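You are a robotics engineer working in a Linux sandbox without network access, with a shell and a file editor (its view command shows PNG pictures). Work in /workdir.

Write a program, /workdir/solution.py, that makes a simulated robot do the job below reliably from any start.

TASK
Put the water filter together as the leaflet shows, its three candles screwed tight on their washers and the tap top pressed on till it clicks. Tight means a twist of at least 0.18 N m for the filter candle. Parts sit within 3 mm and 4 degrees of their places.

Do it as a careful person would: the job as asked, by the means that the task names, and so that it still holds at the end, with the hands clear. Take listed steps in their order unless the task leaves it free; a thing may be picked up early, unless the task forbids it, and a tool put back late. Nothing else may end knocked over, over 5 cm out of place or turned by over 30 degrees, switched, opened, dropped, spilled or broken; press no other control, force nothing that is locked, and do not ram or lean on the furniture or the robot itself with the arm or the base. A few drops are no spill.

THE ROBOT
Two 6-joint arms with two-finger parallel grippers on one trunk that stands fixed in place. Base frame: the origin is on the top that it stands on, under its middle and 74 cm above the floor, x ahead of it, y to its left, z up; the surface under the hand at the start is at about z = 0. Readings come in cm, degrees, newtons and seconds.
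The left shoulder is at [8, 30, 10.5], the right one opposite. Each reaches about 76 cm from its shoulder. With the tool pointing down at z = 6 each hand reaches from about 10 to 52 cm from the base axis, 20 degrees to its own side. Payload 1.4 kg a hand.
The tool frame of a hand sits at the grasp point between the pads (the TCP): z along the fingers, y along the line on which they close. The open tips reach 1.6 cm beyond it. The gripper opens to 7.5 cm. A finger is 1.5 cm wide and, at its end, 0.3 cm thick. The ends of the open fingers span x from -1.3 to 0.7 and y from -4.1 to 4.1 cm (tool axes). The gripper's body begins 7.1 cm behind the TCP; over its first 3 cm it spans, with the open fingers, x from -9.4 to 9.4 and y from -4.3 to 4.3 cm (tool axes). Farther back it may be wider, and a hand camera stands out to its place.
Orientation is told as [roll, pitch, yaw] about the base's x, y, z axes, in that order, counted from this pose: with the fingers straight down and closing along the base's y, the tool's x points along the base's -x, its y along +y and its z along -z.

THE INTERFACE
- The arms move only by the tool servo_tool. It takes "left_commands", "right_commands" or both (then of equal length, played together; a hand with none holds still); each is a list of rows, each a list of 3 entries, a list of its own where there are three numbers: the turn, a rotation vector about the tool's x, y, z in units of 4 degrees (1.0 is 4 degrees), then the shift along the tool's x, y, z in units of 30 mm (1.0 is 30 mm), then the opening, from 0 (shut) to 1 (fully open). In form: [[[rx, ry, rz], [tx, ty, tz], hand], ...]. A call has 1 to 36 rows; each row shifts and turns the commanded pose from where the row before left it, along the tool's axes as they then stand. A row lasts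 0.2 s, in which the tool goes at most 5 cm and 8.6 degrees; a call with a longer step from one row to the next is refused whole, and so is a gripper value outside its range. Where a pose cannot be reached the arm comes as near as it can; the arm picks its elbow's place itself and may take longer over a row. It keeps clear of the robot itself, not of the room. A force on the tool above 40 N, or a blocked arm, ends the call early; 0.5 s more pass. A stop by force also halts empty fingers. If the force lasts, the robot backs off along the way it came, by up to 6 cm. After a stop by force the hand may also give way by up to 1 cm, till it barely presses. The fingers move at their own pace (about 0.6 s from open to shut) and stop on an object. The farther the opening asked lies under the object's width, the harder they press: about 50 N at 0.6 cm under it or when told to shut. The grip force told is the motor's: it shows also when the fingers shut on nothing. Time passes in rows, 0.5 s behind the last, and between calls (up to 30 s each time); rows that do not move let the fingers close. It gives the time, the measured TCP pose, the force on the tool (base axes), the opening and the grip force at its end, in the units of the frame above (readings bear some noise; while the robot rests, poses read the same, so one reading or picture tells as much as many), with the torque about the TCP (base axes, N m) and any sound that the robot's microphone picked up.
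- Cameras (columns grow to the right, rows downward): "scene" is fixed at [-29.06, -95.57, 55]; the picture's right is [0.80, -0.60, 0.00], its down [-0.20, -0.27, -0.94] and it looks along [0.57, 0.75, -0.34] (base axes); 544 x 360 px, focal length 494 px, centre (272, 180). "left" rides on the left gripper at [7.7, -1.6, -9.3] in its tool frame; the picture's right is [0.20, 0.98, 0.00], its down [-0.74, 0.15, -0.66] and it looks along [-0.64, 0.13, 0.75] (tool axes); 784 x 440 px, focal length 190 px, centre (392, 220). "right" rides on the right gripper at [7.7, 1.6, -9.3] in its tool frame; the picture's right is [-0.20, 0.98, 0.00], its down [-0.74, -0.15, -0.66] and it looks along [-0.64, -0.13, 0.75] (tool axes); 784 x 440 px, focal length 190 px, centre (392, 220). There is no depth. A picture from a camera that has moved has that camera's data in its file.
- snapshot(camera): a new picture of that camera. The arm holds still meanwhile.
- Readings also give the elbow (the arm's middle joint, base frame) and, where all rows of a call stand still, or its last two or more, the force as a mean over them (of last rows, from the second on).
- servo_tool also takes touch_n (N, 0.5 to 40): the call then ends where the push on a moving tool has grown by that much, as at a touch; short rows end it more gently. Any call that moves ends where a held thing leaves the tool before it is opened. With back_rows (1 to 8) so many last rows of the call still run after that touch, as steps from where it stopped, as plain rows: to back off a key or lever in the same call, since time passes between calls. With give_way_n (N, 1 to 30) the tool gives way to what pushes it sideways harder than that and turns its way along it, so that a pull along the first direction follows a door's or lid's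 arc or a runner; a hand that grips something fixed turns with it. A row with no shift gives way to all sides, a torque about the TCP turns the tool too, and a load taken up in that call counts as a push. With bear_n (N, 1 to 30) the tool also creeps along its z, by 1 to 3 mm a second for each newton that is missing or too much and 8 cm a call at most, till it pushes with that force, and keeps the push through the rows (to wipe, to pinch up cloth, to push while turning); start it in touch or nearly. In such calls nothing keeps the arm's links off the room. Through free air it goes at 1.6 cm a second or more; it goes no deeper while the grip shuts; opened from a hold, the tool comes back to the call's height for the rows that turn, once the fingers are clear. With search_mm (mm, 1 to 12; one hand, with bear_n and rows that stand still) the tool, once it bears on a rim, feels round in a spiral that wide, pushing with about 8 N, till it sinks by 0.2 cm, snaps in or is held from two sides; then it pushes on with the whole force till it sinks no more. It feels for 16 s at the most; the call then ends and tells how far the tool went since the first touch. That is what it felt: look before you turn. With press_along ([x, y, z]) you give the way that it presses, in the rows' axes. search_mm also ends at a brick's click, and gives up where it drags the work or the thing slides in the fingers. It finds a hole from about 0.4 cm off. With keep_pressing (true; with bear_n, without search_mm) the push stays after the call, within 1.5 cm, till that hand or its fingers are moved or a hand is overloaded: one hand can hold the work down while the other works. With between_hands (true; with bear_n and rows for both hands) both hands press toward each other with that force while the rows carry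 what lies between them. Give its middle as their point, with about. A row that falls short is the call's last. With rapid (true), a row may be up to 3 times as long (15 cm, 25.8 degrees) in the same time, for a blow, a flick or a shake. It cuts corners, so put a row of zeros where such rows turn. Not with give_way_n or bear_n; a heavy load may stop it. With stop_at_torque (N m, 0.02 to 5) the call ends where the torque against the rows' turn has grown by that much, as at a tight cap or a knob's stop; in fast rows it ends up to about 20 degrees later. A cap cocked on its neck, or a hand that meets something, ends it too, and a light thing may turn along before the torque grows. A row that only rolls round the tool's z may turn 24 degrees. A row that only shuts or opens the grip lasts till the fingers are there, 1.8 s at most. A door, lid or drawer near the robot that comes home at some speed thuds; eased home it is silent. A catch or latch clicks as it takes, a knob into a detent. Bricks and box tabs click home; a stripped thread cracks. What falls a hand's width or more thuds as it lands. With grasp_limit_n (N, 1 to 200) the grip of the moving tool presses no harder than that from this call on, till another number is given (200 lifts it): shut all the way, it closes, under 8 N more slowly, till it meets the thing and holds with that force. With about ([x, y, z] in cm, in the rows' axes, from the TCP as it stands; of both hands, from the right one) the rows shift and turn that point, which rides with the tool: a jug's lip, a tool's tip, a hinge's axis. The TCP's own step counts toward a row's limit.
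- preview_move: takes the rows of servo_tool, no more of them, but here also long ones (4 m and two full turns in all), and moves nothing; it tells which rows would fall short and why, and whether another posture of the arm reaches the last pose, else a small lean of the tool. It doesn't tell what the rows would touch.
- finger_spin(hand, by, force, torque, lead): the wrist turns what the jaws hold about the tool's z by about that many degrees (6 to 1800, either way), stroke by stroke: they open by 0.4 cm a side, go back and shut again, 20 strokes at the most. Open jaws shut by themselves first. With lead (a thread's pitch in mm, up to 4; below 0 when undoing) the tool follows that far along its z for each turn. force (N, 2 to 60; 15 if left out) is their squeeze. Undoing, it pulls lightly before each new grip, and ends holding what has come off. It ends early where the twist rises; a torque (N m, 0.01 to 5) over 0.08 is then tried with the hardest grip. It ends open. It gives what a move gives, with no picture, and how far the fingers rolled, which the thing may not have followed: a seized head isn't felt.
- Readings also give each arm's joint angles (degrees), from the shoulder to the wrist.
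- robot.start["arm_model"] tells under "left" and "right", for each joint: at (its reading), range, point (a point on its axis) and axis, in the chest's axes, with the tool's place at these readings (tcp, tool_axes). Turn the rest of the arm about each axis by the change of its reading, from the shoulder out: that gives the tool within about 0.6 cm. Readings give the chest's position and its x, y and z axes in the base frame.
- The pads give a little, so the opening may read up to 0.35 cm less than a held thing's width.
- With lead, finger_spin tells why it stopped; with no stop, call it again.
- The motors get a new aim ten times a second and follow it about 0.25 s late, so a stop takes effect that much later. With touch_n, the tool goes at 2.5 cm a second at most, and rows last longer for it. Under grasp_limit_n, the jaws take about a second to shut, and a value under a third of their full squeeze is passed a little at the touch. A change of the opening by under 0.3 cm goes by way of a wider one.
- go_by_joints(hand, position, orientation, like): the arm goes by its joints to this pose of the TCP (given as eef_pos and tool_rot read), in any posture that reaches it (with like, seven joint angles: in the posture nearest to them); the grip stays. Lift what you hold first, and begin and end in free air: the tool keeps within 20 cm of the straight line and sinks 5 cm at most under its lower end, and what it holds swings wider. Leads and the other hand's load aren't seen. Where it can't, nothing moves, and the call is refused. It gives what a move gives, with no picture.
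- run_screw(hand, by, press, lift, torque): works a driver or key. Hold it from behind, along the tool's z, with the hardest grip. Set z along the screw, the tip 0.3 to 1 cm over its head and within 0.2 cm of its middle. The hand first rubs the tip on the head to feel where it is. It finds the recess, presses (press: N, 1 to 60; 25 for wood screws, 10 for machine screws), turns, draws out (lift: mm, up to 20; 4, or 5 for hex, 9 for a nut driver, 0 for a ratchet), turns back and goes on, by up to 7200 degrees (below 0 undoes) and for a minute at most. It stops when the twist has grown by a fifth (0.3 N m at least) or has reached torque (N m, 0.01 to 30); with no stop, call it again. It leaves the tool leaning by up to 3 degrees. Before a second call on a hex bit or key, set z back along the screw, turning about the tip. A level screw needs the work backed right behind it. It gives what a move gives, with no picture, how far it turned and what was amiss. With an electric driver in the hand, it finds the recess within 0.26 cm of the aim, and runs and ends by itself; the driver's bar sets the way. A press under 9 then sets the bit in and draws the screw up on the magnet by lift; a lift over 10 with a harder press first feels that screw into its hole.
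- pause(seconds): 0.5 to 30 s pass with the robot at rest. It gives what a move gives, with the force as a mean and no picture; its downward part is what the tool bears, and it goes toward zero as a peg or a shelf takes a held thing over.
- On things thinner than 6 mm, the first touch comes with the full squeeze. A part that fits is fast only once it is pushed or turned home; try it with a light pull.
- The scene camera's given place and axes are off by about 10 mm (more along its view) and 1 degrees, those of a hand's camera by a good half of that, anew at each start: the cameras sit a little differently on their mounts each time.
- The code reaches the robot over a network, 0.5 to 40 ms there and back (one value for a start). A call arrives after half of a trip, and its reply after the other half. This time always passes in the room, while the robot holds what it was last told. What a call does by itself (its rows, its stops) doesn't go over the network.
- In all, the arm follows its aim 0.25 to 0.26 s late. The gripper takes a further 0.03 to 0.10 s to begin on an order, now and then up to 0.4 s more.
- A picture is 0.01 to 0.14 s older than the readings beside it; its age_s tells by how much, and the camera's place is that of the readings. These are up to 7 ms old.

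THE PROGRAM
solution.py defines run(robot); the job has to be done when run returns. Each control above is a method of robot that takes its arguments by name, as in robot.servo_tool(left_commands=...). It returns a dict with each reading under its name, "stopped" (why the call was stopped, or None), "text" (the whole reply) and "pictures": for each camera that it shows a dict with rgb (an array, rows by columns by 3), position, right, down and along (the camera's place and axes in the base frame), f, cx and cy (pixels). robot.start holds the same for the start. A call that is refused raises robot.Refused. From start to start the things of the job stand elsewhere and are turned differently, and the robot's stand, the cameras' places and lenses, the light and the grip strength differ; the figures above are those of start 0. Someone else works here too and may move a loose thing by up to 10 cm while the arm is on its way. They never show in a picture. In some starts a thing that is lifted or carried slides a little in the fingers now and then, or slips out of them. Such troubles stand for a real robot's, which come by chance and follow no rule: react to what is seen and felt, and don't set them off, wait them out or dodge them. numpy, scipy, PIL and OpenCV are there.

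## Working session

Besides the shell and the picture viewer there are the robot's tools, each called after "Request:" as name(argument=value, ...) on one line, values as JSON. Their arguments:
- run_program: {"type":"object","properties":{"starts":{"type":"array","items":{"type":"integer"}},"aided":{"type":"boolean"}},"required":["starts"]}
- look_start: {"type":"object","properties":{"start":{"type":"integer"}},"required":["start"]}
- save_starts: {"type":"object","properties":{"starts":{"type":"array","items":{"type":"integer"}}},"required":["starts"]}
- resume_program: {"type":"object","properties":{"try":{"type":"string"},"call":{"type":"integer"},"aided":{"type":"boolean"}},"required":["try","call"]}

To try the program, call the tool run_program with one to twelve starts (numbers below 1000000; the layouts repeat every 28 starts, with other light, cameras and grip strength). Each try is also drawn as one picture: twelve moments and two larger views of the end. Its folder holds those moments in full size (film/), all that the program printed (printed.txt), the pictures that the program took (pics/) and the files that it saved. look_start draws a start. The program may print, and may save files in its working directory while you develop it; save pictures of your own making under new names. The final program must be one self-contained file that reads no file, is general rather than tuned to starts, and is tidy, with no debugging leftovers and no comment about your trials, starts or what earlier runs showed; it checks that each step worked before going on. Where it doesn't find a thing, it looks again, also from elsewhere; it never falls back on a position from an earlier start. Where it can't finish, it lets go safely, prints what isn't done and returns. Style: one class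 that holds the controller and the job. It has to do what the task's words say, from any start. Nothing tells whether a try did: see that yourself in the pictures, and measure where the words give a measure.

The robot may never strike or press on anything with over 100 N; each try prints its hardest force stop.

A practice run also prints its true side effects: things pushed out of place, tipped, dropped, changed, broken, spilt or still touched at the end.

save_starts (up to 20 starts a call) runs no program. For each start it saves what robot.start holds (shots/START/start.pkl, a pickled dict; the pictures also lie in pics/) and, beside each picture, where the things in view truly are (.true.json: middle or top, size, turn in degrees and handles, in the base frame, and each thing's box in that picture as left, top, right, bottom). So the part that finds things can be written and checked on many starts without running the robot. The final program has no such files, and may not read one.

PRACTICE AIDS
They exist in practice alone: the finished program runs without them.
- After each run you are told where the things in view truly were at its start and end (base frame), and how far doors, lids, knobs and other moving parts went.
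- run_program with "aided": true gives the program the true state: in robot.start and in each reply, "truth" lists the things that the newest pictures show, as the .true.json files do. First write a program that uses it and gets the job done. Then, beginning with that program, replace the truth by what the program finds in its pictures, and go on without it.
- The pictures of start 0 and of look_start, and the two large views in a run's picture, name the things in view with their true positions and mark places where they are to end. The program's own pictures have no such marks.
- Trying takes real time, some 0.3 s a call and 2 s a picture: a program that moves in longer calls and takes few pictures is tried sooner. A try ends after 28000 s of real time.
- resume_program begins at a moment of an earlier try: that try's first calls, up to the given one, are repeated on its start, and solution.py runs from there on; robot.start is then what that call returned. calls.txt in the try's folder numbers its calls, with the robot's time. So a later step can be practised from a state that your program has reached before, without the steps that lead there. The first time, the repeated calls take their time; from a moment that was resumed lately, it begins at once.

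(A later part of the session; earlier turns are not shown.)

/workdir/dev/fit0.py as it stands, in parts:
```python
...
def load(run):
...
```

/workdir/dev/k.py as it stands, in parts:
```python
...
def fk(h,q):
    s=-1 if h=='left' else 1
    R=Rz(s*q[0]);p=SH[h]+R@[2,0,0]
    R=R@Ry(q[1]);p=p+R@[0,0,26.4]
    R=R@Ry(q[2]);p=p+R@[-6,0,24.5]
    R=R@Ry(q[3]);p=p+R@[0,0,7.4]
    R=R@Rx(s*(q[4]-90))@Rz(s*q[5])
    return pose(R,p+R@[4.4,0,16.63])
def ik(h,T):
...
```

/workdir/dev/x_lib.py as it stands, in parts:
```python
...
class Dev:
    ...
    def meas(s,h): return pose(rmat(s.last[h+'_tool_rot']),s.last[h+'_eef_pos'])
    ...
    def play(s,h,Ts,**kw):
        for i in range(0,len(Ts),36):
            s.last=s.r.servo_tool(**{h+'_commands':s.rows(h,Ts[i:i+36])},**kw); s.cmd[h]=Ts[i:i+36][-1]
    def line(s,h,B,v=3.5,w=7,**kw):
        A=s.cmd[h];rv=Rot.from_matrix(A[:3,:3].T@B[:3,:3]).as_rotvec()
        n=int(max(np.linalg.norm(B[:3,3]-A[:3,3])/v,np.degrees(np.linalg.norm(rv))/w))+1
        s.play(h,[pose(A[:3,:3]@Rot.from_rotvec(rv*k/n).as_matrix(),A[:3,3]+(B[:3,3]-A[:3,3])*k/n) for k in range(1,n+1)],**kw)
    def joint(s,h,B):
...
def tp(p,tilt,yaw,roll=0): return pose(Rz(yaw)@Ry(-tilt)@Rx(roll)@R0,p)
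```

View /workdir/start0/pics/000_scene.png

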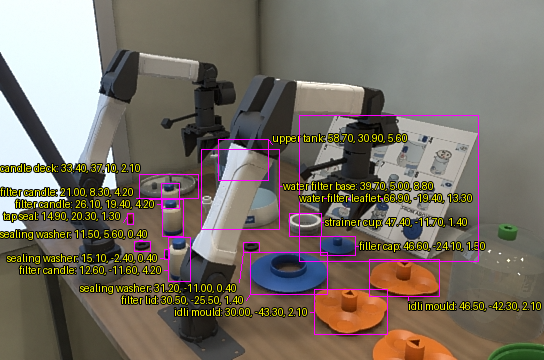

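```bash
cd /workdir; cat dev/sheet.py dev/x2.py; python3 -c "
import pickle
L,objs,D=pickle.load(open('dev/ba.pkl','rb')) if 0 else (None,None,None)
import sys; sys.path.insert(0,'dev')
L,objs,D=pickle.load(open('dev/ba.pkl','rb'))
print({k:round(float(v),2) for k,v in D.items()})
for k,v in objs.items(): print(k, v[:3,3].round(2) if hasattr(v,'shape') else v)
"; ls runs/006_start0 runs/006_start0/pics | head -30; cat shots/0/pics/*scene.true.json | head -60
```

```text
import pickle,sys,cv2,numpy as np
def sheet(ims,out,cols=2,sc=1.0):
    ims=[cv2.resize(i,None,fx=sc,fy=sc,interpolation=cv2.INTER_CUBIC if sc>1 else cv2.INTER_AREA) for i in ims]
    H=max(i.shape[0] for i in ims);W=max(i.shape[1] for i in ims)
    ims=[cv2.copyMakeBorder(i,0,H-i.shape[0],0,W-i.shape[1],0) for i in ims]
    while len(ims)%cols: ims.append(np.zeros_like(ims[0]))
    cv2.imwrite(out,np.vstack([np.hstack(ims[i:i+cols]) for i in range(0,len(ims),cols)]))
if __name__=='__main__':
    L=pickle.load(open(sys.argv[1],'rb')); idx=[int(a) for a in sys.argv[2].split(',')]
    ims=[]
    for i in idx:
        im=cv2.convertScaleAbs(L[i]['pic']['rgb'][:,:,::-1].copy(),alpha=1.3); cv2.putText(im,f"{i} {L[i]['tag']}",(5,430),0,.7,(0,255,255),2); ims.append(im)
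    sheet(ims,sys.argv[3] if len(sys.argv)>3 else 'v/a.png',2,1.2)
def run(robot):
    d=Dev(robot); h='left'
    d.line(h,tp([39,30,16],8,0)); d.line(h,tp([36,30,28],35,0))
    V=[('hi',[30,25,28],35,-10),('hi',[28,14,27],30,-40),('hi',[22,6,25],25,-60),('base',[36,10,21],22,-35),('base',[37,12,21],22,-10),('base',[38,9,21],25,-60),('base',[40,8,22],25,-35),('base',[42,6,21.5],28,-35),('base',[41,8,19.5],45,-35),('up',[34,14,23],40,-35),('base',[33,15,19],50,-35),('base',[35,16,19],50,-10),('up',[28,12,22],25,-40),
       ('tap',[30,6,14],35,-25),('tap',[30.5,5,12],35,0),('up',[27,10,18],25,-30),('seal',[19,16,13],-5,-45),('seal',[17,14,12],-10,-60),('up',[25,22,16],10,-20),('deck',[38,36,12],5,0),('deck',[42,36,9],5,10),('deck',[35,37,7],25,10),('deck',[35,37,7],25,-15),('deck',[32,37,6],45,10),('up',[38,34,16],20,10),('tank',[52,27,14],30,0),('tank',[57,24,14],55,0),('tank',[59,31,16],45,0),('up',[45,30,24],40,0),('hi',[36,20,35],55,-20),('hi',[42,7,36],58,-33),('hi',[42,7,27],45,-60),('hi',[42,7,27],45,-5),('hi',[42,7,27],45,-33),('hi',[30,22,28],40,-20)]
    for tag,p,t,y in V:
        if d.joint(h,tp(p,t,y)): d.snap(h,tag)
    d.joint(h,tp([28,25,24],25,-10))
    for o in (.66,.33,0.):
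        d.open[h]=o; d.play(h,[d.cmd[h]]*4); d.snap(h,'gap')
    d.open[h]=1.
    h='right'
    V=[('up',[38,-28,20],20,0),('hi',[30,-25,28],35,10),('hi',[28,-14,27],30,40),('hi',[22,-6,25],25,60),('base',[36,-4,21],25,45),('base',[39,1,21],30,45),('base',[42,4,21],35,45),('base',[36,-4,19.5],50,45),('up',[32,-10,20],30,40),('b',[33,-6,7],45,45),('tap',[29,0,8],45,70),('tap',[30,2,12],30,55),('up',[30,-14,16],15,30),('lid',[34,-24,7],20,10),('lid',[38,-24,8],5,10),('lid',[24,-26,3.5],45,10),('up',[38,-22,14],20,10),('cap',[46,-24,6],25,10),('strainer',[47,-13,6],35,25),('strainer',[49,-12,7],12,20),('up',[34,-16,16],20,20),('top',[21,-6,7],10,60),('washer',[18,-2,12],0,65),('up',[26,-10,22],30,45),('up',[26,-12,28],40,45)]
    for tag,p,t,y in V:
        if d.joint(h,tp(p,t,y)): d.snap(h,tag)
    for o in (.66,.33,0.):
        d.open[h]=o; d.play(h,[d.cmd[h]]*4); d.snap(h,'gap')
    d.open[h]=1.
    d.joint('left',tp([36,24,28],50,0)); 
    for p,t,y in [([30,8,29],60,85),([24,8,33],70,80),([40,8,29],65,80)]:
        if d.joint(h,tp(p,t,y)): d.snap(h,'hand'); d.log[-1]['other']=d.meas('left')
    d.save()
{'seal_r': 0.64, 'seal_h': 2.51, 'top_r': 1.49, 'top_h': 2.61, 'top_b': 0.72, 'top_H': 3.13, 'c_fr': 2.36, 'c_fh': 1.17, 'c_r': 2.29, 'c_h': 6.14, 'c_r2': 1.99, 'c_h2': 6.75, 'c_k': 1.37, 'c_H': 8.34, 'w_R': 1.8, 'w_r': 0.89, 'w_h': 0.66, 'd_R': 8.39, 'd_z0': 0.65, 'd_h': 2.07, 'd_fl': 1.1, 'd_sr': 4.2, 'd_s': 0.81, 'd_sh': 2.83, 'd_p': 0.69, 'd_ph': 4.14, 'd_er': 9.3, 'd_eR': 0.85, 'd_ei': 0.4, 'd_e0': 0.76, 'd_e1': 1.14, 'b_R': 8.55, 'b_r': 8.05, 'b_h': 4.95, 'b_wr': 7.96, 'b_H': 15.93, 'b_pr': 9.32, 'b_p': 0.28, 'b_p0': 15.94, 'b_pH': 17.35, 'b_tx': 12.23, 'b_tH': 8.07, 'b_tr': 1.11, 'b_ti': 0.73, 'b_tf': 1.36, 'b_tz': 6.92, 'b_t1': 5.55, 'b_t0': 4.13, 'b_pz': 6.1, 'b_pp':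 0.64, 'b_fl': 1.26, 't_R': 7.89, 't_h': 11.14, 'l_R': 8.16, 'l_z0': 0.6, 'l_z1': 0.89, 'l_z2': 1.3, 'l_c': 4.0, 'l_ci': 3.62, 'l_h': 2.57, 's_r': 3.3, 's_R': 3.99, 's_z': 1.73, 's_h': 2.72, 's_i': 3.21, 's_fl': 0.46, 'p_R': 4.09, 'p_z0': 0.81, 'p_z1': 0.88, 'p_k': 1.06, 'p_h': 2.88, 'p_z2': 1.1}
('base', (39.7, 5.0, 8.8)) [array([[ 9.99999940e-01, -3.47812534e-04,  0.00000000e+00,
         4.14923904e+01],
       [ 3.47812534e-04,  9.99999940e-01,  0.00000000e+00,
         5.01200240e+00],
       [ 0.00000000e+00,  0.00000000e+00,  1.00000000e+00,
         0.00000000e+00],
       [ 0.00000000e+00,  0.00000000e+00,  0.00000000e+00,
         1.00000000e+00]]), array([[ 1. , -0. ,  0. , 41.4],
       [ 0. ,  1. ,  0. ,  5. ],
       [ 0. ,  0. ,  1. ,  0. ],
       [ 0. ,  0. ,  0. ,  1. ]])]
('seal', (14.9, 20.3, 1.3)) [array([[ 1.00000000e+00,  3.28067836e-16,  0.00000000e+00,
         1.48422379e+01],
       [-3.28067836e-16,  1.00000000e+00,  0.00000000e+00,
         2.03139672e+01],
       [ 0.00000000e+00,  0.00000000e+00,  1.00000000e+00,
         0.00000000e+00],
       [ 0.00000000e+00,  0.00000000e+00,  0.00000000e+00,
         1.00000000e+00]]), array([[ 1. ,  0. ,  0. , 14.9],
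       [ 0. ,  1. ,  0. , 20.3],
       [ 0. ,  0. ,  1. ,  0. ],
       [ 0. ,  0. ,  0. ,  1. ]])]
('deck', (33.4, 37.1, 2.1)) [array([[-0.43615187, -0.89987307,  0.        , 33.73220383],
       [ 0.89987307, -0.43615187,  0.        , 36.30097464],
       [ 0.        ,  0.        ,  1.        ,  0.        ],
       [ 0.        ,  0.        ,  0.        ,  1.        ]]), array([[-0.43837115, -0.89879405,  0.        , 33.77261547],
       [ 0.89879405, -0.43837115,  0.        , 36.33602506],
       [ 0.        ,  0.        ,  1.        ,  0.        ],
       [ 0.        ,  0.        ,  0.        ,  1.        ]])]
('washer', (31.2, -11.0, 0.4)) [array([[ 1.00000000e+00, -3.20647133e-15,  0.00000000e+00,
         3.11871481e+01],
       [ 3.20647133e-15,  1.00000000e+00,  0.00000000e+00,
        -1.10347903e+01],
       [ 0.00000000e+00,  0.00000000e+00,  1.00000000e+00,
         0.00000000e+00],
       [ 0.00000000e+00,  0.00000000e+00,  0.00000000e+00,
         1.00000000e+00]]), array([[  1. ,   0. ,   0. ,  31.2],
       [  0. ,   1. ,   0. , -11. ],
       [  0. ,   0. ,   1. ,   0. ],
       [  0. ,   0. ,   0. ,   1. ]])]
('washer', (11.5, 5.6, 0.4)) [array([[ 1.00000000e+00, -1.73117540e-15,  0.00000000e+00,
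         1.14918865e+01],
       [ 1.73117540e-15,  1.00000000e+00,  0.00000000e+00,
         5.61339079e+00],
       [ 0.00000000e+00,  0.00000000e+00,  1.00000000e+00,
         0.00000000e+00],
       [ 0.00000000e+00,  0.00000000e+00,  0.00000000e+00,
         1.00000000e+00]]), array([[ 1. ,  0. ,  0. , 11.5],
       [ 0. ,  1. ,  0. ,  5.6],
       [ 0. ,  0. ,  1. ,  0. ],
       [ 0. ,  0. ,  0. ,  1. ]])]
('washer', (15.1, -2.4, 0.4)) [array([[ 1.00000000e+00,  1.40679686e-15,  0.00000000e+00,
         1.50887784e+01],
       [-1.40679686e-15,  1.00000000e+00,  0.00000000e+00,
        -2.40540309e+00],
       [ 0.00000000e+00,  0.00000000e+00,  1.00000000e+00,
         0.00000000e+00],
       [ 0.00000000e+00,  0.00000000e+00,  0.00000000e+00,
         1.00000000e+00]]), array([[ 1. ,  0. ,  0. , 15.1],
       [ 0. ,  1. ,  0. , -2.4],
       [ 0. ,  0. ,  1. ,  0. ],
       [ 0. ,  0. ,  0. ,  1. ]])]
('tank', (58.7, 30.9, 5.6)) [array([[ 1.00000000e+00, -7.14925907e-15,  0.00000000e+00,
         5.86803475e+01],
       [ 7.14925907e-15,  1.00000000e+00,  0.00000000e+00,
         3.09198030e+01],
       [ 0.00000000e+00,  0.00000000e+00,  1.00000000e+00,
         0.00000000e+00],
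       [ 0.00000000e+00,  0.00000000e+00,  0.00000000e+00,
         1.00000000e+00]]), array([[ 1. ,  0. ,  0. , 58.7],
       [ 0. ,  1. ,  0. , 30.9],
       [ 0. ,  0. ,  1. ,  0. ],
       [ 0. ,  0. ,  0. ,  1. ]])]
('lid', (30.5, -25.5, 1.4)) [array([[ 1.00000000e+00, -6.95153094e-15,  0.00000000e+00,
         3.05037644e+01],
       [ 6.95153094e-15,  1.00000000e+00,  0.00000000e+00,
        -2.55331082e+01],
       [ 0.00000000e+00,  0.00000000e+00,  1.00000000e+00,
         0.00000000e+00],
       [ 0.00000000e+00,  0.00000000e+00,  0.00000000e+00,
         1.00000000e+00]]), array([[  1. ,   0. ,   0. ,  30.5],
       [  0. ,   1. ,   0. , -25.5],
       [  0. ,   0. ,   1. ,   0. ],
       [  0. ,   0. ,   0. ,   1. ]])]
('strainer', (47.4, -11.7, 1.4)) [array([[ 1.00000000e+00, -8.83155801e-15,  0.00000000e+00,
         4.73903565e+01],
       [ 8.83155801e-15,  1.00000000e+00,  0.00000000e+00,
        -1.17328876e+01],
       [ 0.00000000e+00,  0.00000000e+00,  1.00000000e+00,
         0.00000000e+00],
       [ 0.00000000e+00,  0.00000000e+00,  0.00000000e+00,
         1.00000000e+00]]), array([[  1. ,   0. ,   0. ,  47.4],
       [  0. ,   1. ,   0. , -11.7],
       [  0. ,   0. ,   1. ,   0. ],
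       [  0. ,   0. ,   0. ,   1. ]])]
('cap', (46.6, -24.1, 1.5)) [array([[ 1.00000000e+00,  2.11995308e-16,  0.00000000e+00,
         4.65752559e+01],
       [-2.11995308e-16,  1.00000000e+00,  0.00000000e+00,
        -2.40981282e+01],
       [ 0.00000000e+00,  0.00000000e+00,  1.00000000e+00,
         0.00000000e+00],
       [ 0.00000000e+00,  0.00000000e+00,  0.00000000e+00,
         1.00000000e+00]]), array([[  1. ,   0. ,   0. ,  46.6],
       [  0. ,   1. ,   0. , -24.1],
       [  0. ,   0. ,   1. ,   0. ],
       [  0. ,   0. ,   0. ,   1. ]])]
('candle', (26.1, 19.4, 4.2)) [array([[ 1.00000000e+00, -8.75546931e-16,  0.00000000e+00,
         2.61074562e+01],
       [ 8.75546931e-16,  1.00000000e+00,  0.00000000e+00,
         1.93879241e+01],
       [ 0.00000000e+00,  0.00000000e+00,  1.00000000e+00,
         0.00000000e+00],
       [ 0.00000000e+00,  0.00000000e+00,  0.00000000e+00,
         1.00000000e+00]]), array([[ 1. ,  0. ,  0. , 26.1],
       [ 0. ,  1. ,  0. , 19.4],
       [ 0. ,  0. ,  1. ,  0. ],
       [ 0. ,  0. ,  0. ,  1. ]])]
('candle', (21.0, 8.3, 4.2)) [array([[ 1.00000000e+00, -6.71831159e-15,  0.00000000e+00,
         2.09329955e+01],
       [ 6.71831159e-15,  1.00000000e+00,  0.00000000e+00,
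         8.28538796e+00],
       [ 0.00000000e+00,  0.00000000e+00,  1.00000000e+00,
         0.00000000e+00],
       [ 0.00000000e+00,  0.00000000e+00,  0.00000000e+00,
         1.00000000e+00]]), array([[ 1. ,  0. ,  0. , 21. ],
       [ 0. ,  1. ,  0. ,  8.3],
       [ 0. ,  0. ,  1. ,  0. ],
       [ 0. ,  0. ,  0. ,  1. ]])]
('candle', (12.6, -11.6, 4.2)) [array([[ 1.00000000e+00,  7.47967358e-16,  0.00000000e+00,
         1.25912354e+01],
       [-7.47967358e-16,  1.00000000e+00,  0.00000000e+00,
        -1.15730766e+01],
       [ 0.00000000e+00,  0.00000000e+00,  1.00000000e+00,
         0.00000000e+00],
       [ 0.00000000e+00,  0.00000000e+00,  0.00000000e+00,
         1.00000000e+00]]), array([[  1. ,   0. ,   0. ,  12.6],
       [  0. ,   1. ,   0. , -11.6],
       [  0. ,   0. ,   1. ,   0. ],
       [  0. ,   0. ,   0. ,   1. ]])]
('tap top', (20.7, -4.2, 1.6)) [array([[ 1.00000000e+00,  1.25769238e-15,  0.00000000e+00,
         2.06864584e+01],
       [-1.25769238e-15,  1.00000000e+00,  0.00000000e+00,
        -4.16505506e+00],
       [ 0.00000000e+00,  0.00000000e+00,  1.00000000e+00,
         0.00000000e+00],
       [ 0.00000000e+00,  0.00000000e+00,  0.00000000e+00,
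         1.00000000e+00]]), array([[ 1. ,  0. ,  0. , 20.7],
       [ 0. ,  1. ,  0. , -4.2],
       [ 0. ,  0. ,  1. ,  0. ],
       [ 0. ,  0. ,  0. ,  1. ]])]
('tank', (54.0, 38.7, 5.6)) [array([[ 1.00000000e+00,  2.41478255e-14,  0.00000000e+00,
         5.40413915e+01],
       [-2.41478255e-14,  1.00000000e+00,  0.00000000e+00,
         3.86995972e+01],
       [ 0.00000000e+00,  0.00000000e+00,  1.00000000e+00,
         0.00000000e+00],
       [ 0.00000000e+00,  0.00000000e+00,  0.00000000e+00,
         1.00000000e+00]]), array([[ 1. ,  0. ,  0. , 54. ],
       [ 0. ,  1. ,  0. , 38.7],
       [ 0. ,  0. ,  1. ,  0. ],
       [ 0. ,  0. ,  0. ,  1. ]])]
('base', (39.2, 7.4, 8.8)) [array([[ 0.98210157,  0.18835209,  0.        , 40.88727076],
       [-0.18835209,  0.98210157,  0.        ,  7.08211924],
       [ 0.        ,  0.        ,  1.        ,  0.        ],
       [ 0.        ,  0.        ,  0.        ,  1.        ]]), array([[ 0.98162718,  0.190809  ,  0.        , 40.86876621],
       [-0.190809  ,  0.98162718,  0.        ,  7.07562471],
       [ 0.        ,  0.        ,  1.        ,  0.        ],
       [ 0.        ,  0.        ,  0.        ,  1.        ]])]
('base', (39.8, 6.7, 8.8)) [array([[ 0.99547635,  0.09500969,  0.        , 41.57394109],
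       [-0.09500969,  0.99547635,  0.        ,  6.61841217],
       [ 0.        ,  0.        ,  1.        ,  0.        ],
       [ 0.        ,  0.        ,  0.        ,  1.        ]]), array([[ 0.9961947 ,  0.08715574,  0.        , 41.49353099],
       [-0.08715574,  0.9961947 ,  0.        ,  6.55183524],
       [ 0.        ,  0.        ,  1.        ,  0.        ],
       [ 0.        ,  0.        ,  0.        ,  1.        ]])]
runs/006_start0:
calls.txt
film
film.png
log.pkl
pics
printed.txt
solution.py

runs/006_start0/pics:
000_left.json
000_left.png
000_right.json
000_right.png
000_scene.json
000_scene.png
004_left.json
004_left.png
006_left.json
006_left.png
009_left.json
009_left.png
011_left.json
011_left.png
013_left.json
013_left.png
015_left.json
015_left.png
018_left.json
018_left.png
{"time_s": 0.0, "things": [{"name": "water filter base", "centre": [39.7, 5.0, 8.8], "size": [18.1, 23.6, 17.5], "yaw": -90.0, "tilt": 0, "foot_top_z": [0.0, 17.5], "box": [201, 149, 279, 229]}, {"name": "tap seal", "centre": [14.9, 20.3, 1.3], "size": [1.3, 1.3, 2.5], "yaw": -97.0, "tilt": 0, "foot_top_z": [0.0, 2.5], "box": [127, 213, 133, 224]}, {"name": "candle deck", "centre": [33.4, 37.1, 2.1], "size": [17.8, 18.6, 4.2], "yaw": 26.0, "tilt": 0, "foot_top_z": [0.0, 4.2], "box": [139, 174, 198, 198]}, {"name": "sealing washer", "centre": [31.2, -11.0, 0.4], "size": [3.7, 3.5, 0.8], "yaw": 179.0, "tilt": 0, "foot_top_z": [0.0, 0.8], "box": [243, 242, 259, 252]}, {"name": "sealing washer", "centre": [11.5, 5.6, 0.4], "size": [3.7, 3.5, 0.8], "yaw": 3.0, "tilt": 0, "foot_top_z": [0.0, 0.8], "box": [134, 241, 150, 251]}, {"name": "sealing washer", "centre": [15.1, -2.4, 0.4], "size": [3.7, 3.5, 0.8], "yaw": -176.0, "tilt": 0, "foot_top_z": [0.0, 0.8], "box": [164, 249, 169, 259]},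 {"name": "upper tank", "centre": [58.7, 30.9, 5.6], "size": [16.0, 16.0, 11.2], "yaw": -97.0, "tilt": 0, "foot_top_z": [0.0, 11.2], "box": [218, 139, 268, 180]}, {"name": "filter lid", "centre": [30.5, -25.5, 1.4], "size": [16.5, 16.5, 2.8], "yaw": -90.0, "tilt": 0, "foot_top_z": [0.0, 2.8], "box": [250, 252, 327, 294]}, {"name": "strainer cup", "centre": [47.4, -11.7, 1.4], "size": [8.1, 8.1, 2.8], "yaw": 20.0, "tilt": 0, "foot_top_z": [0.0, 2.8], "box": [289, 213, 321, 236]}, {"name": "filler cap", "centre": [46.6, -24.1, 1.5], "size": [8.2, 8.2, 3.0], "yaw": -148.0, "tilt": 0, "foot_top_z": [0.0, 3.0], "box": [320, 236, 355, 255]}, {"name": "filter candle", "centre": [26.1, 19.4, 4.2], "size": [4.8, 4.8, 8.4], "yaw": -81.0, "tilt": 0, "foot_top_z": [0.0, 8.4], "box": [161, 183, 179, 208]}, {"name": "filter candle", "centre": [21.0, 8.3, 4.2], "size": [4.8, 4.8, 8.4], "yaw": -37.0, "tilt": 0, "foot_top_z": [0.0, 8.4], "box": [162, 199, 183, 236]}, {"name": "filter candle", "centre": [12.6, -11.6, 4.2], "size": [4.8, 4.8, 8.4], "yaw": 104.0, "tilt": 0, "foot_top_z": [0.0, 8.4], "box": [168, 237, 190, 281]}, {"name": "idli mould", "centre": [46.5, -42.3, 2.1], "size": [13.8, 13.5, 4.2], "yaw": -110.0, "tilt": 0, "foot_top_z": [0.0, 4.2], "box": [369, 259, 439, 296]}, {"name": "idli mould", "centre": [30.0, -43.3, 2.1], "size": [13.8, 13.5, 4.2], "yaw": -55.0, "tilt": 0, "foot_top_z": [0.0, 4.2], "box": [314, 289, 387, 334]}, {"name": "water filter leaflet", "centre": [66.9, -19.4, 13.3], "size": [42.0, 19.3, 26.5], "yaw": -89.0, "tilt": 0, "foot_top_z": [0.0, 26.5], "box": [299, 115, 478, 261]}]}
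```

```bash
cd /workdir; python3 dev/sheet.py runs/006_start0/log.pkl 0,1,3,13,19,25 v/a.png
```

```text
(no output)
```

View /workdir/v/a.png

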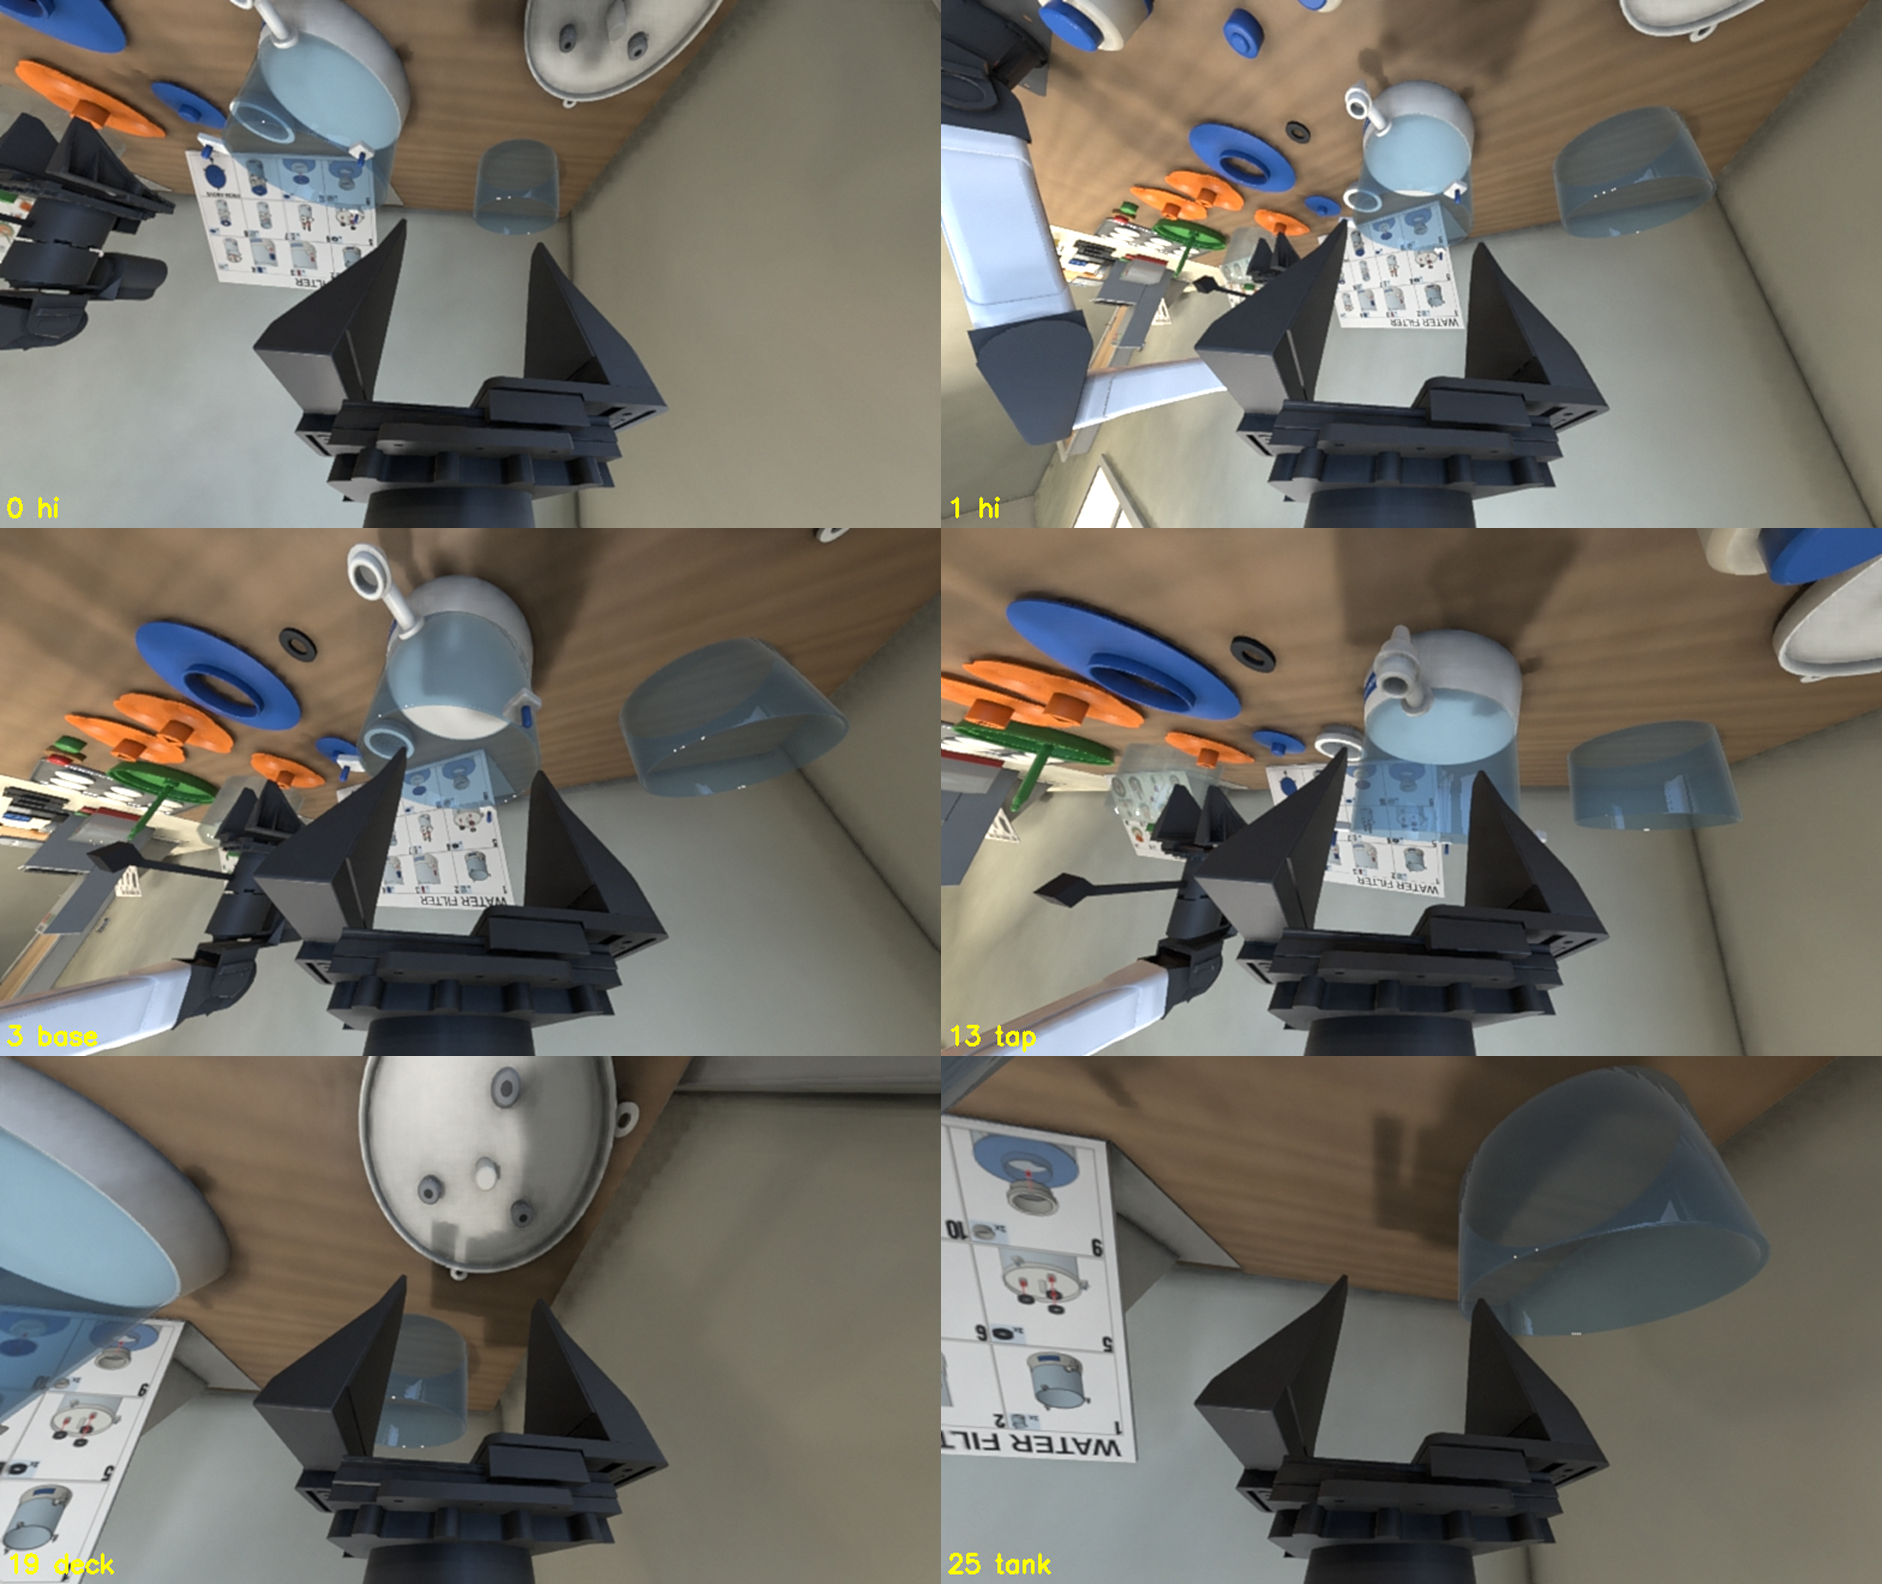

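```bash
cd /workdir; head -c 1500 runs/006_start0/calls.txt; cat > dev/x3.py <<'E'
def run(robot):
    print('cwd',os.getcwd(),os.path.exists('/workdir/dev/k.py'),os.cpu_count())
    d=Dev(robot); h='left'; log=[]
    def note(tag):
        l=d.last; log.append((tag,ik(h,d.cmd[h]),ik(h,d.meas(h)),l[h+'_joint angles'],l[h+'_contact_force'],l[h+'_torque'],l['time_s'],d.cmd[h],d.meas(h)))
    d.line(h,tp([39,30,16],8,0)); note('up'); d.line(h,tp([36,30,28],35,0)); note('up')
    rng=np.random.default_rng(1)
    for P in (tp([40,12,28],45,-25),tp([26,22,16],15,-20)):
        d.joint(h,P); note('go'); q=ik(h,P)
        for s in [.1]*8+[-.1]*14+[.3]*5+[-.3]*5+[1,1,-1,-1]:
            q=q+s*np.array([1,1,-1,2,2,2]); d.play(h,[fk(h,q)]); note('step')
        for n in (1,2,4,8,16):
            for s in (4,-4):
                qa=q; q=q+s*np.array([1,1,-1,1,1,1]); d.play(h,[fk(h,qa+(q-qa)*k/max(n,3)) for k in range(1,max(n,3)+1)]+[fk(h,q)]*(3 if n==1 else 0)); note(f'n{n}')
    pickle.dump(log,open('servo.pkl','wb')); print(d.last['text'])
E
cat dev/k.py dev/x_lib.py dev/x3.py > solution.py
```

```text
1 0.9 s servo_tool
2 2.3 s servo_tool
3 3.4 s servo_tool
4 3.4 s snapshot
5 4.9 s servo_tool
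6 4.9 s snapshot
7 6.1 s servo_tool
8 6.1 s snapshot
9 7.6 s servo_tool
10 7.6 s snapshot
11 9.0 s servo_tool
12 9.0 s snapshot
13 11.0 s servo_tool
14 11.0 s snapshot
15 12.3 s servo_tool
16 12.3 s snapshot
17 13.1 s servo_tool
18 13.1 s snapshot
19 14.2 s servo_tool
20 14.2 s snapshot
21 15.3 s servo_tool
22 15.3 s snapshot
23 16.4 s servo_tool
24 16.4 s snapshot
25 17.7 s servo_tool
26 17.7 s snapshot
27 19.5 s servo_tool
28 19.6 s snapshot
29 20.7 s servo_tool
30 20.7 s snapshot
31 22.0 s servo_tool
32 22.0 s snapshot
33 23.6 s servo_tool
34 23.6 s snapshot
35 25.1 s servo_tool
36 25.1 s snapshot
37 26.2 s servo_tool
38 26.2 s snapshot
39 28.0 s servo_tool
40 28.0 s snapshot
41 29.7 s servo_tool
42 29.7 s snapshot
43 30.7 s servo_tool
44 30.7 s snapshot
45 31.8 s servo_tool
46 31.8 s snapshot
47 33.1 s servo_tool
48 33.1 s snapshot
49 34.8 s servo_tool
50 34.8 s snapshot
51 36.1 s servo_tool
52 36.1 s snapshot
53 37.8 s servo_tool
54 37.9 s snapshot
55 39.2 s servo_tool
56 39.2 s snapshot
57 40.1 s servo_tool
58 40.1 s snapshot
59 41.6 s servo_tool
60 41.6 s snapshot
61 43.2 s servo_tool
62 43.2 s snapshot
63 44.5 s servo_tool
64 44.5 s snapshot
65 46.0 s servo_tool
66 46.1 s snapshot
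67 48.2 s servo_tool
68 48.2 s snapshot
69 49.5 s servo_tool
70 49.5 s snapshot
71 51.3 s servo_tool
72 51.3 s snapshot
73 52.4 s servo_tool
74 53.9 s servo_tool
75 53.9 s snapshot
76 55.5 s servo_to
```

Request:
run_program(starts=[0,30,59])

```text
start 0: the program ran to its end; ended at 98 s after 96 calls; force stops 0; side effects: none; picture: runs/007_start0/film.png
truly, at the start (base frame, cm): water filter base middle [39.7, 5.0, 8.8], turned -90.0 degrees; tap seal middle [14.9, 20.3, 1.3], turned -97.0 degrees; candle deck middle [33.4, 37.1, 2.1], turned 26.0 degrees; sealing washer middle [31.2, -11.0, 0.4], turned 179.0 degrees; sealing washer middle [11.5, 5.6, 0.4], turned 3.0 degrees; sealing washer middle [15.1, -2.4, 0.4], turned -176.0 degrees; upper tank middle [58.7, 30.9, 5.6], turned -97.0 degrees; filter lid middle [30.5, -25.5, 1.4], turned -90.0 degrees; strainer cup middle [47.4, -11.7, 1.4], turned 20.0 degrees; filler cap middle [46.6, -24.1, 1.5], turned -148.0 degrees; filter candle middle [26.1, 19.4, 4.2], turned -81.0 degrees; filter candle middle [21.0, 8.3, 4.2], turned -37.0 degrees; filter candle middle [12.6, -11.6, 4.2], turned 104.0 degrees; idli mould middle [46.5, -42.3, 2.1], turned -110.0 degrees; idli mould middle [30.0, -43.3, 2.1], turned -55.0 degrees; water filter leaflet middle [66.9, -19.4, 13.3], turned -89.0 degrees
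truly, at the end (base frame, cm): water filter base middle [39.7, 5.0, 8.8], turned -90.0 degrees; tap seal middle [14.9, 20.3, 1.3], turned -97.0 degrees; candle deck middle [33.4, 37.1, 2.1], turned 26.0 degrees; sealing washer middle [31.2, -11.0, 0.4], turned 179.0 degrees; sealing washer middle [11.5, 5.6, 0.4], turned 3.0 degrees; sealing washer middle [15.1, -2.4, 0.4], turned -176.0 degrees; upper tank middle [58.7, 30.9, 5.6], turned -97.0 degrees; filter lid middle [30.5, -25.5, 1.4], turned -90.0 degrees; strainer cup middle [47.4, -11.7, 1.4], turned 20.0 degrees; filler cap middle [46.6, -24.1, 1.5], turned -148.0 degrees; filter candle middle [26.1, 19.4, 4.2], turned -81.0 degrees; filter candle middle [21.0, 8.3, 4.2], turned -37.0 degrees; filter candle middle [12.6, -11.6, 4.2], turned 104.0 degrees; idli mould middle [46.5, -42.3, 2.1], turned -110.0 degrees; idli mould middle [30.0, -43.3, 2.1], turned -55.0 degrees; water filter leaflet middle [66.9, -19.4, 13.3], turned -89.0 degrees
cwd /workdir/runs/007_start0 True 2
time_s: 97.8
left_eef_pos: [26.18, 21.84, 15.93]
left_tool_rot: [-0.8, -16.0, -20.7]
left_contact_force: [-0.7, 1.1, -1.8]
left_torque: [-0.02, -0.02, 0.01]
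left_finger_gap: 7.49
left_grip_force: 0.0
left_joint angles: [21.4, -16.4, 0.0, 110.1, 70.3, 89.4, 0.7]
left_elbow: [0.87, 32.0, 35.96]
right_eef_pos: [39.85, -29.69, 12.01]
right_tool_rot: [0.2, 1.6, 0.0]
right_contact_force: [0.2, 0.4, -0.1]
right_torque: [0.01, 0.02, 0.02]
right_finger_gap: 7.49
right_grip_force: 0.0
right_joint angles: [0.4, 26.4, 0.0, 73.3, 81.9, 89.8, 0.4]
right_elbow: [19.72, -29.44, 34.11]
left joints allow a turn about the tool's z of: [130.0, -130.0]
chest position: [-0.02, 0.01, 10.5]
chest axes: [[1.0, 0.0, 0.0], [0.0, 1.0, 0.0], [0.0, 0.0, 1.0]]

start 30: the program ran to its end; ended at 98 s after 96 calls; force stops 0; side effects: none; picture: runs/007_start30/film.png
truly, at the start (base frame, cm): water filter base middle [40.8, 13.5, 8.8], turned -90.0 degrees; candle deck middle [25.6, 45.6, 2.1], turned 52.0 degrees; sealing washer middle [24.2, 12.3, 0.4], turned -87.0 degrees; sealing washer middle [20.4, 6.1, 0.4], turned 11.0 degrees; sealing washer middle [24.4, 26.7, 0.4], turned -73.0 degrees; upper tank middle [59.9, 35.5, 5.6], turned -86.0 degrees; filter lid middle [32.1, -13.1, 1.4], turned -89.0 degrees; strainer cup middle [49.3, -2.4, 1.4], turned -85.0 degrees; filler cap middle [49.1, -13.1, 1.5], turned -97.0 degrees; tap top middle [41.4, -0.1, 1.6], turned -86.0 degrees; filter candle middle [13.2, 11.4, 4.2], turned 79.0 degrees; filter candle middle [33.5, 28.0, 4.2], turned -104.0 degrees; filter candle middle [12.7, -10.0, 4.2], turned -61.0 degrees; idli mould middle [46.5, -32.3, 2.1], turned -110.0 degrees; idli mould middle [30.0, -33.3, 2.1], turned -55.0 degrees; steamer hood middle [51.0, -50.0, 8.8], turned -90.0 degrees
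truly, at the end (base frame, cm): water filter base middle [40.8, 13.5, 8.8], turned -90.0 degrees; candle deck middle [25.6, 45.6, 2.1], turned 52.0 degrees; sealing washer middle [24.2, 12.3, 0.4], turned -87.0 degrees; sealing washer middle [20.4, 6.1, 0.4], turned 11.0 degrees; sealing washer middle [24.4, 26.7, 0.4], turned -73.0 degrees; upper tank middle [59.9, 35.5, 5.6], turned -86.0 degrees; filter lid middle [32.1, -13.1, 1.4], turned -89.0 degrees; strainer cup middle [49.3, -2.4, 1.4], turned -85.0 degrees; filler cap middle [49.1, -13.1, 1.5], turned -97.0 degrees; tap top middle [41.4, -0.1, 1.6], turned -86.0 degrees; filter candle middle [13.2, 11.4, 4.2], turned 79.0 degrees; filter candle middle [33.5, 28.0, 4.2], turned -104.0 degrees; filter candle middle [12.7, -10.0, 4.2], turned -61.0 degrees; idli mould middle [46.5, -32.3, 2.1], turned -110.0 degrees; idli mould middle [30.0, -33.3, 2.1], turned -55.0 degrees; steamer hood middle [51.0, -50.0, 8.8], turned -90.0 degrees
cwd /workdir/runs/007_start30 True 2
time_s: 98.0
left_eef_pos: [26.34, 21.94, 15.89]
left_tool_rot: [-0.9, -15.9, -20.6]
left_contact_force: [0.1, -0.1, 0.1]
left_torque: [0.07, 0.0, 0.04]
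left_finger_gap: 7.52
left_grip_force: 0.0
left_joint angles: [21.0, -16.2, 0.0, 110.1, 70.2, 89.3, 0.4]
left_elbow: [1.06, 32.02, 35.99]
right_eef_pos: [39.82, -29.74, 11.99]
right_tool_rot: [0.1, 1.6, 0.0]
right_contact_force: [1.1, -0.8, 0.9]
right_torque: [-0.01, 0.04, 0.0]
right_finger_gap: 7.5
right_grip_force: 0.1
right_joint angles: [0.3, 26.4, 0.0, 73.5, 81.7, 89.8, 0.3]
right_elbow: [19.69, -29.72, 34.06]
left joints allow a turn about the tool's z of: [130.0, -130.0]
chest position: [-0.0, -0.01, 10.5]
chest axes: [[1.0, 0.0, 0.0], [0.0, 1.0, 0.0], [0.0, 0.0, 1.0]]

start 59: the program ran to its end; ended at 99 s after 96 calls; force stops 0; side effects: none; picture: runs/007_start59/film.png
truly, at the start (base frame, cm): water filter base middle [39.1, 12.3, 8.8], turned -88.0 degrees; candle deck middle [29.5, 44.6, 2.1], turned -114.0 degrees; sealing washer middle [19.9, 17.1, 0.4], turned -174.0 degrees; sealing washer middle [30.1, -13.9, 0.4], turned -74.0 degrees; sealing washer middle [31.2, -4.8, 0.4], turned -76.0 degrees; upper tank middle [60.8, 35.2, 5.6], turned 74.0 degrees; filter lid middle [18.0, -12.9, 1.4], turned 90.0 degrees; strainer cup middle [49.1, -4.2, 1.4], turned -11.0 degrees; filler cap middle [50.8, -16.7, 1.5], turned -82.0 degrees; tap top middle [13.0, 1.1, 1.6], turned 110.0 degrees; filter candle middle [11.6, 14.9, 4.2], turned -104.0 degrees; filter candle middle [31.3, 26.9, 4.2], turned -102.0 degrees; filter candle middle [19.0, 25.4, 4.2], turned -122.0 degrees; idli mould middle [46.5, -32.3, 2.1], turned -110.0 degrees; idli mould middle [30.0, -33.3, 2.1], turned -55.0 degrees; steamer hood middle [51.0, -50.0, 8.8], turned -90.0 degrees
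truly, at the end (base frame, cm): water filter base middle [45.7, 8.9, 8.8], turned -88.0 degrees; candle deck middle [29.5, 44.6, 2.1], turned -114.0 degrees; sealing washer middle [19.9, 17.1, 0.4], turned -174.0 degrees; sealing washer middle [30.1, -13.9, 0.4], turned -74.0 degrees; sealing washer middle [31.2, -4.8, 0.4], turned -76.0 degrees; upper tank middle [60.8, 35.2, 5.6], turned 74.0 degrees; filter lid middle [18.0, -12.9, 1.4], turned 90.0 degrees; strainer cup middle [49.1, -4.2, 1.4], turned -11.0 degrees; filler cap middle [50.8, -16.7, 1.5], turned -82.0 degrees; tap top middle [13.0, 1.1, 1.6], turned 110.0 degrees; filter candle middle [11.6, 14.9, 4.2], turned -104.0 degrees; filter candle middle [31.3, 26.9, 4.2], turned -102.0 degrees; filter candle middle [19.0, 25.4, 4.2], turned -122.0 degrees; idli mould middle [46.5, -32.3, 2.1], turned -110.0 degrees; idli mould middle [30.0, -33.3, 2.1], turned -55.0 degrees; steamer hood middle [51.0, -50.0, 8.8], turned -90.0 degrees
cwd /workdir/runs/007_start59 True 2
time_s: 99.2
left_eef_pos: [26.19, 21.85, 15.96]
left_tool_rot: [-0.6, -16.2, -20.7]
left_contact_force: [0.9, -0.4, -0.6]
left_torque: [0.03, -0.03, -0.02]
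left_finger_gap: 7.53
left_grip_force: 0.0
left_joint angles: [21.5, -16.7, 0.0, 110.3, 70.2, 89.6, 0.8]
left_elbow: [0.66, 31.98, 35.81]
right_eef_pos: [39.71, -29.68, 12.05]
right_tool_rot: [0.1, 1.8, 0.0]
right_contact_force: [-0.1, -0.4, -0.6]
right_torque: [-0.01, -0.04, 0.0]
right_finger_gap: 7.5
right_grip_force: 0.1
right_joint angles: [0.4, 26.4, 0.0, 73.4, 82.1, 89.9, 0.4]
right_elbow: [19.57, -29.9, 34.52]
left joints allow a turn about the tool's z of: [130.0, -130.0]
chest position: [0.01, -0.01, 10.48]
chest axes: [[1.0, 0.0, 0.0], [0.0, 1.0, 0.0], [0.0, 0.0, 1.0]]
```

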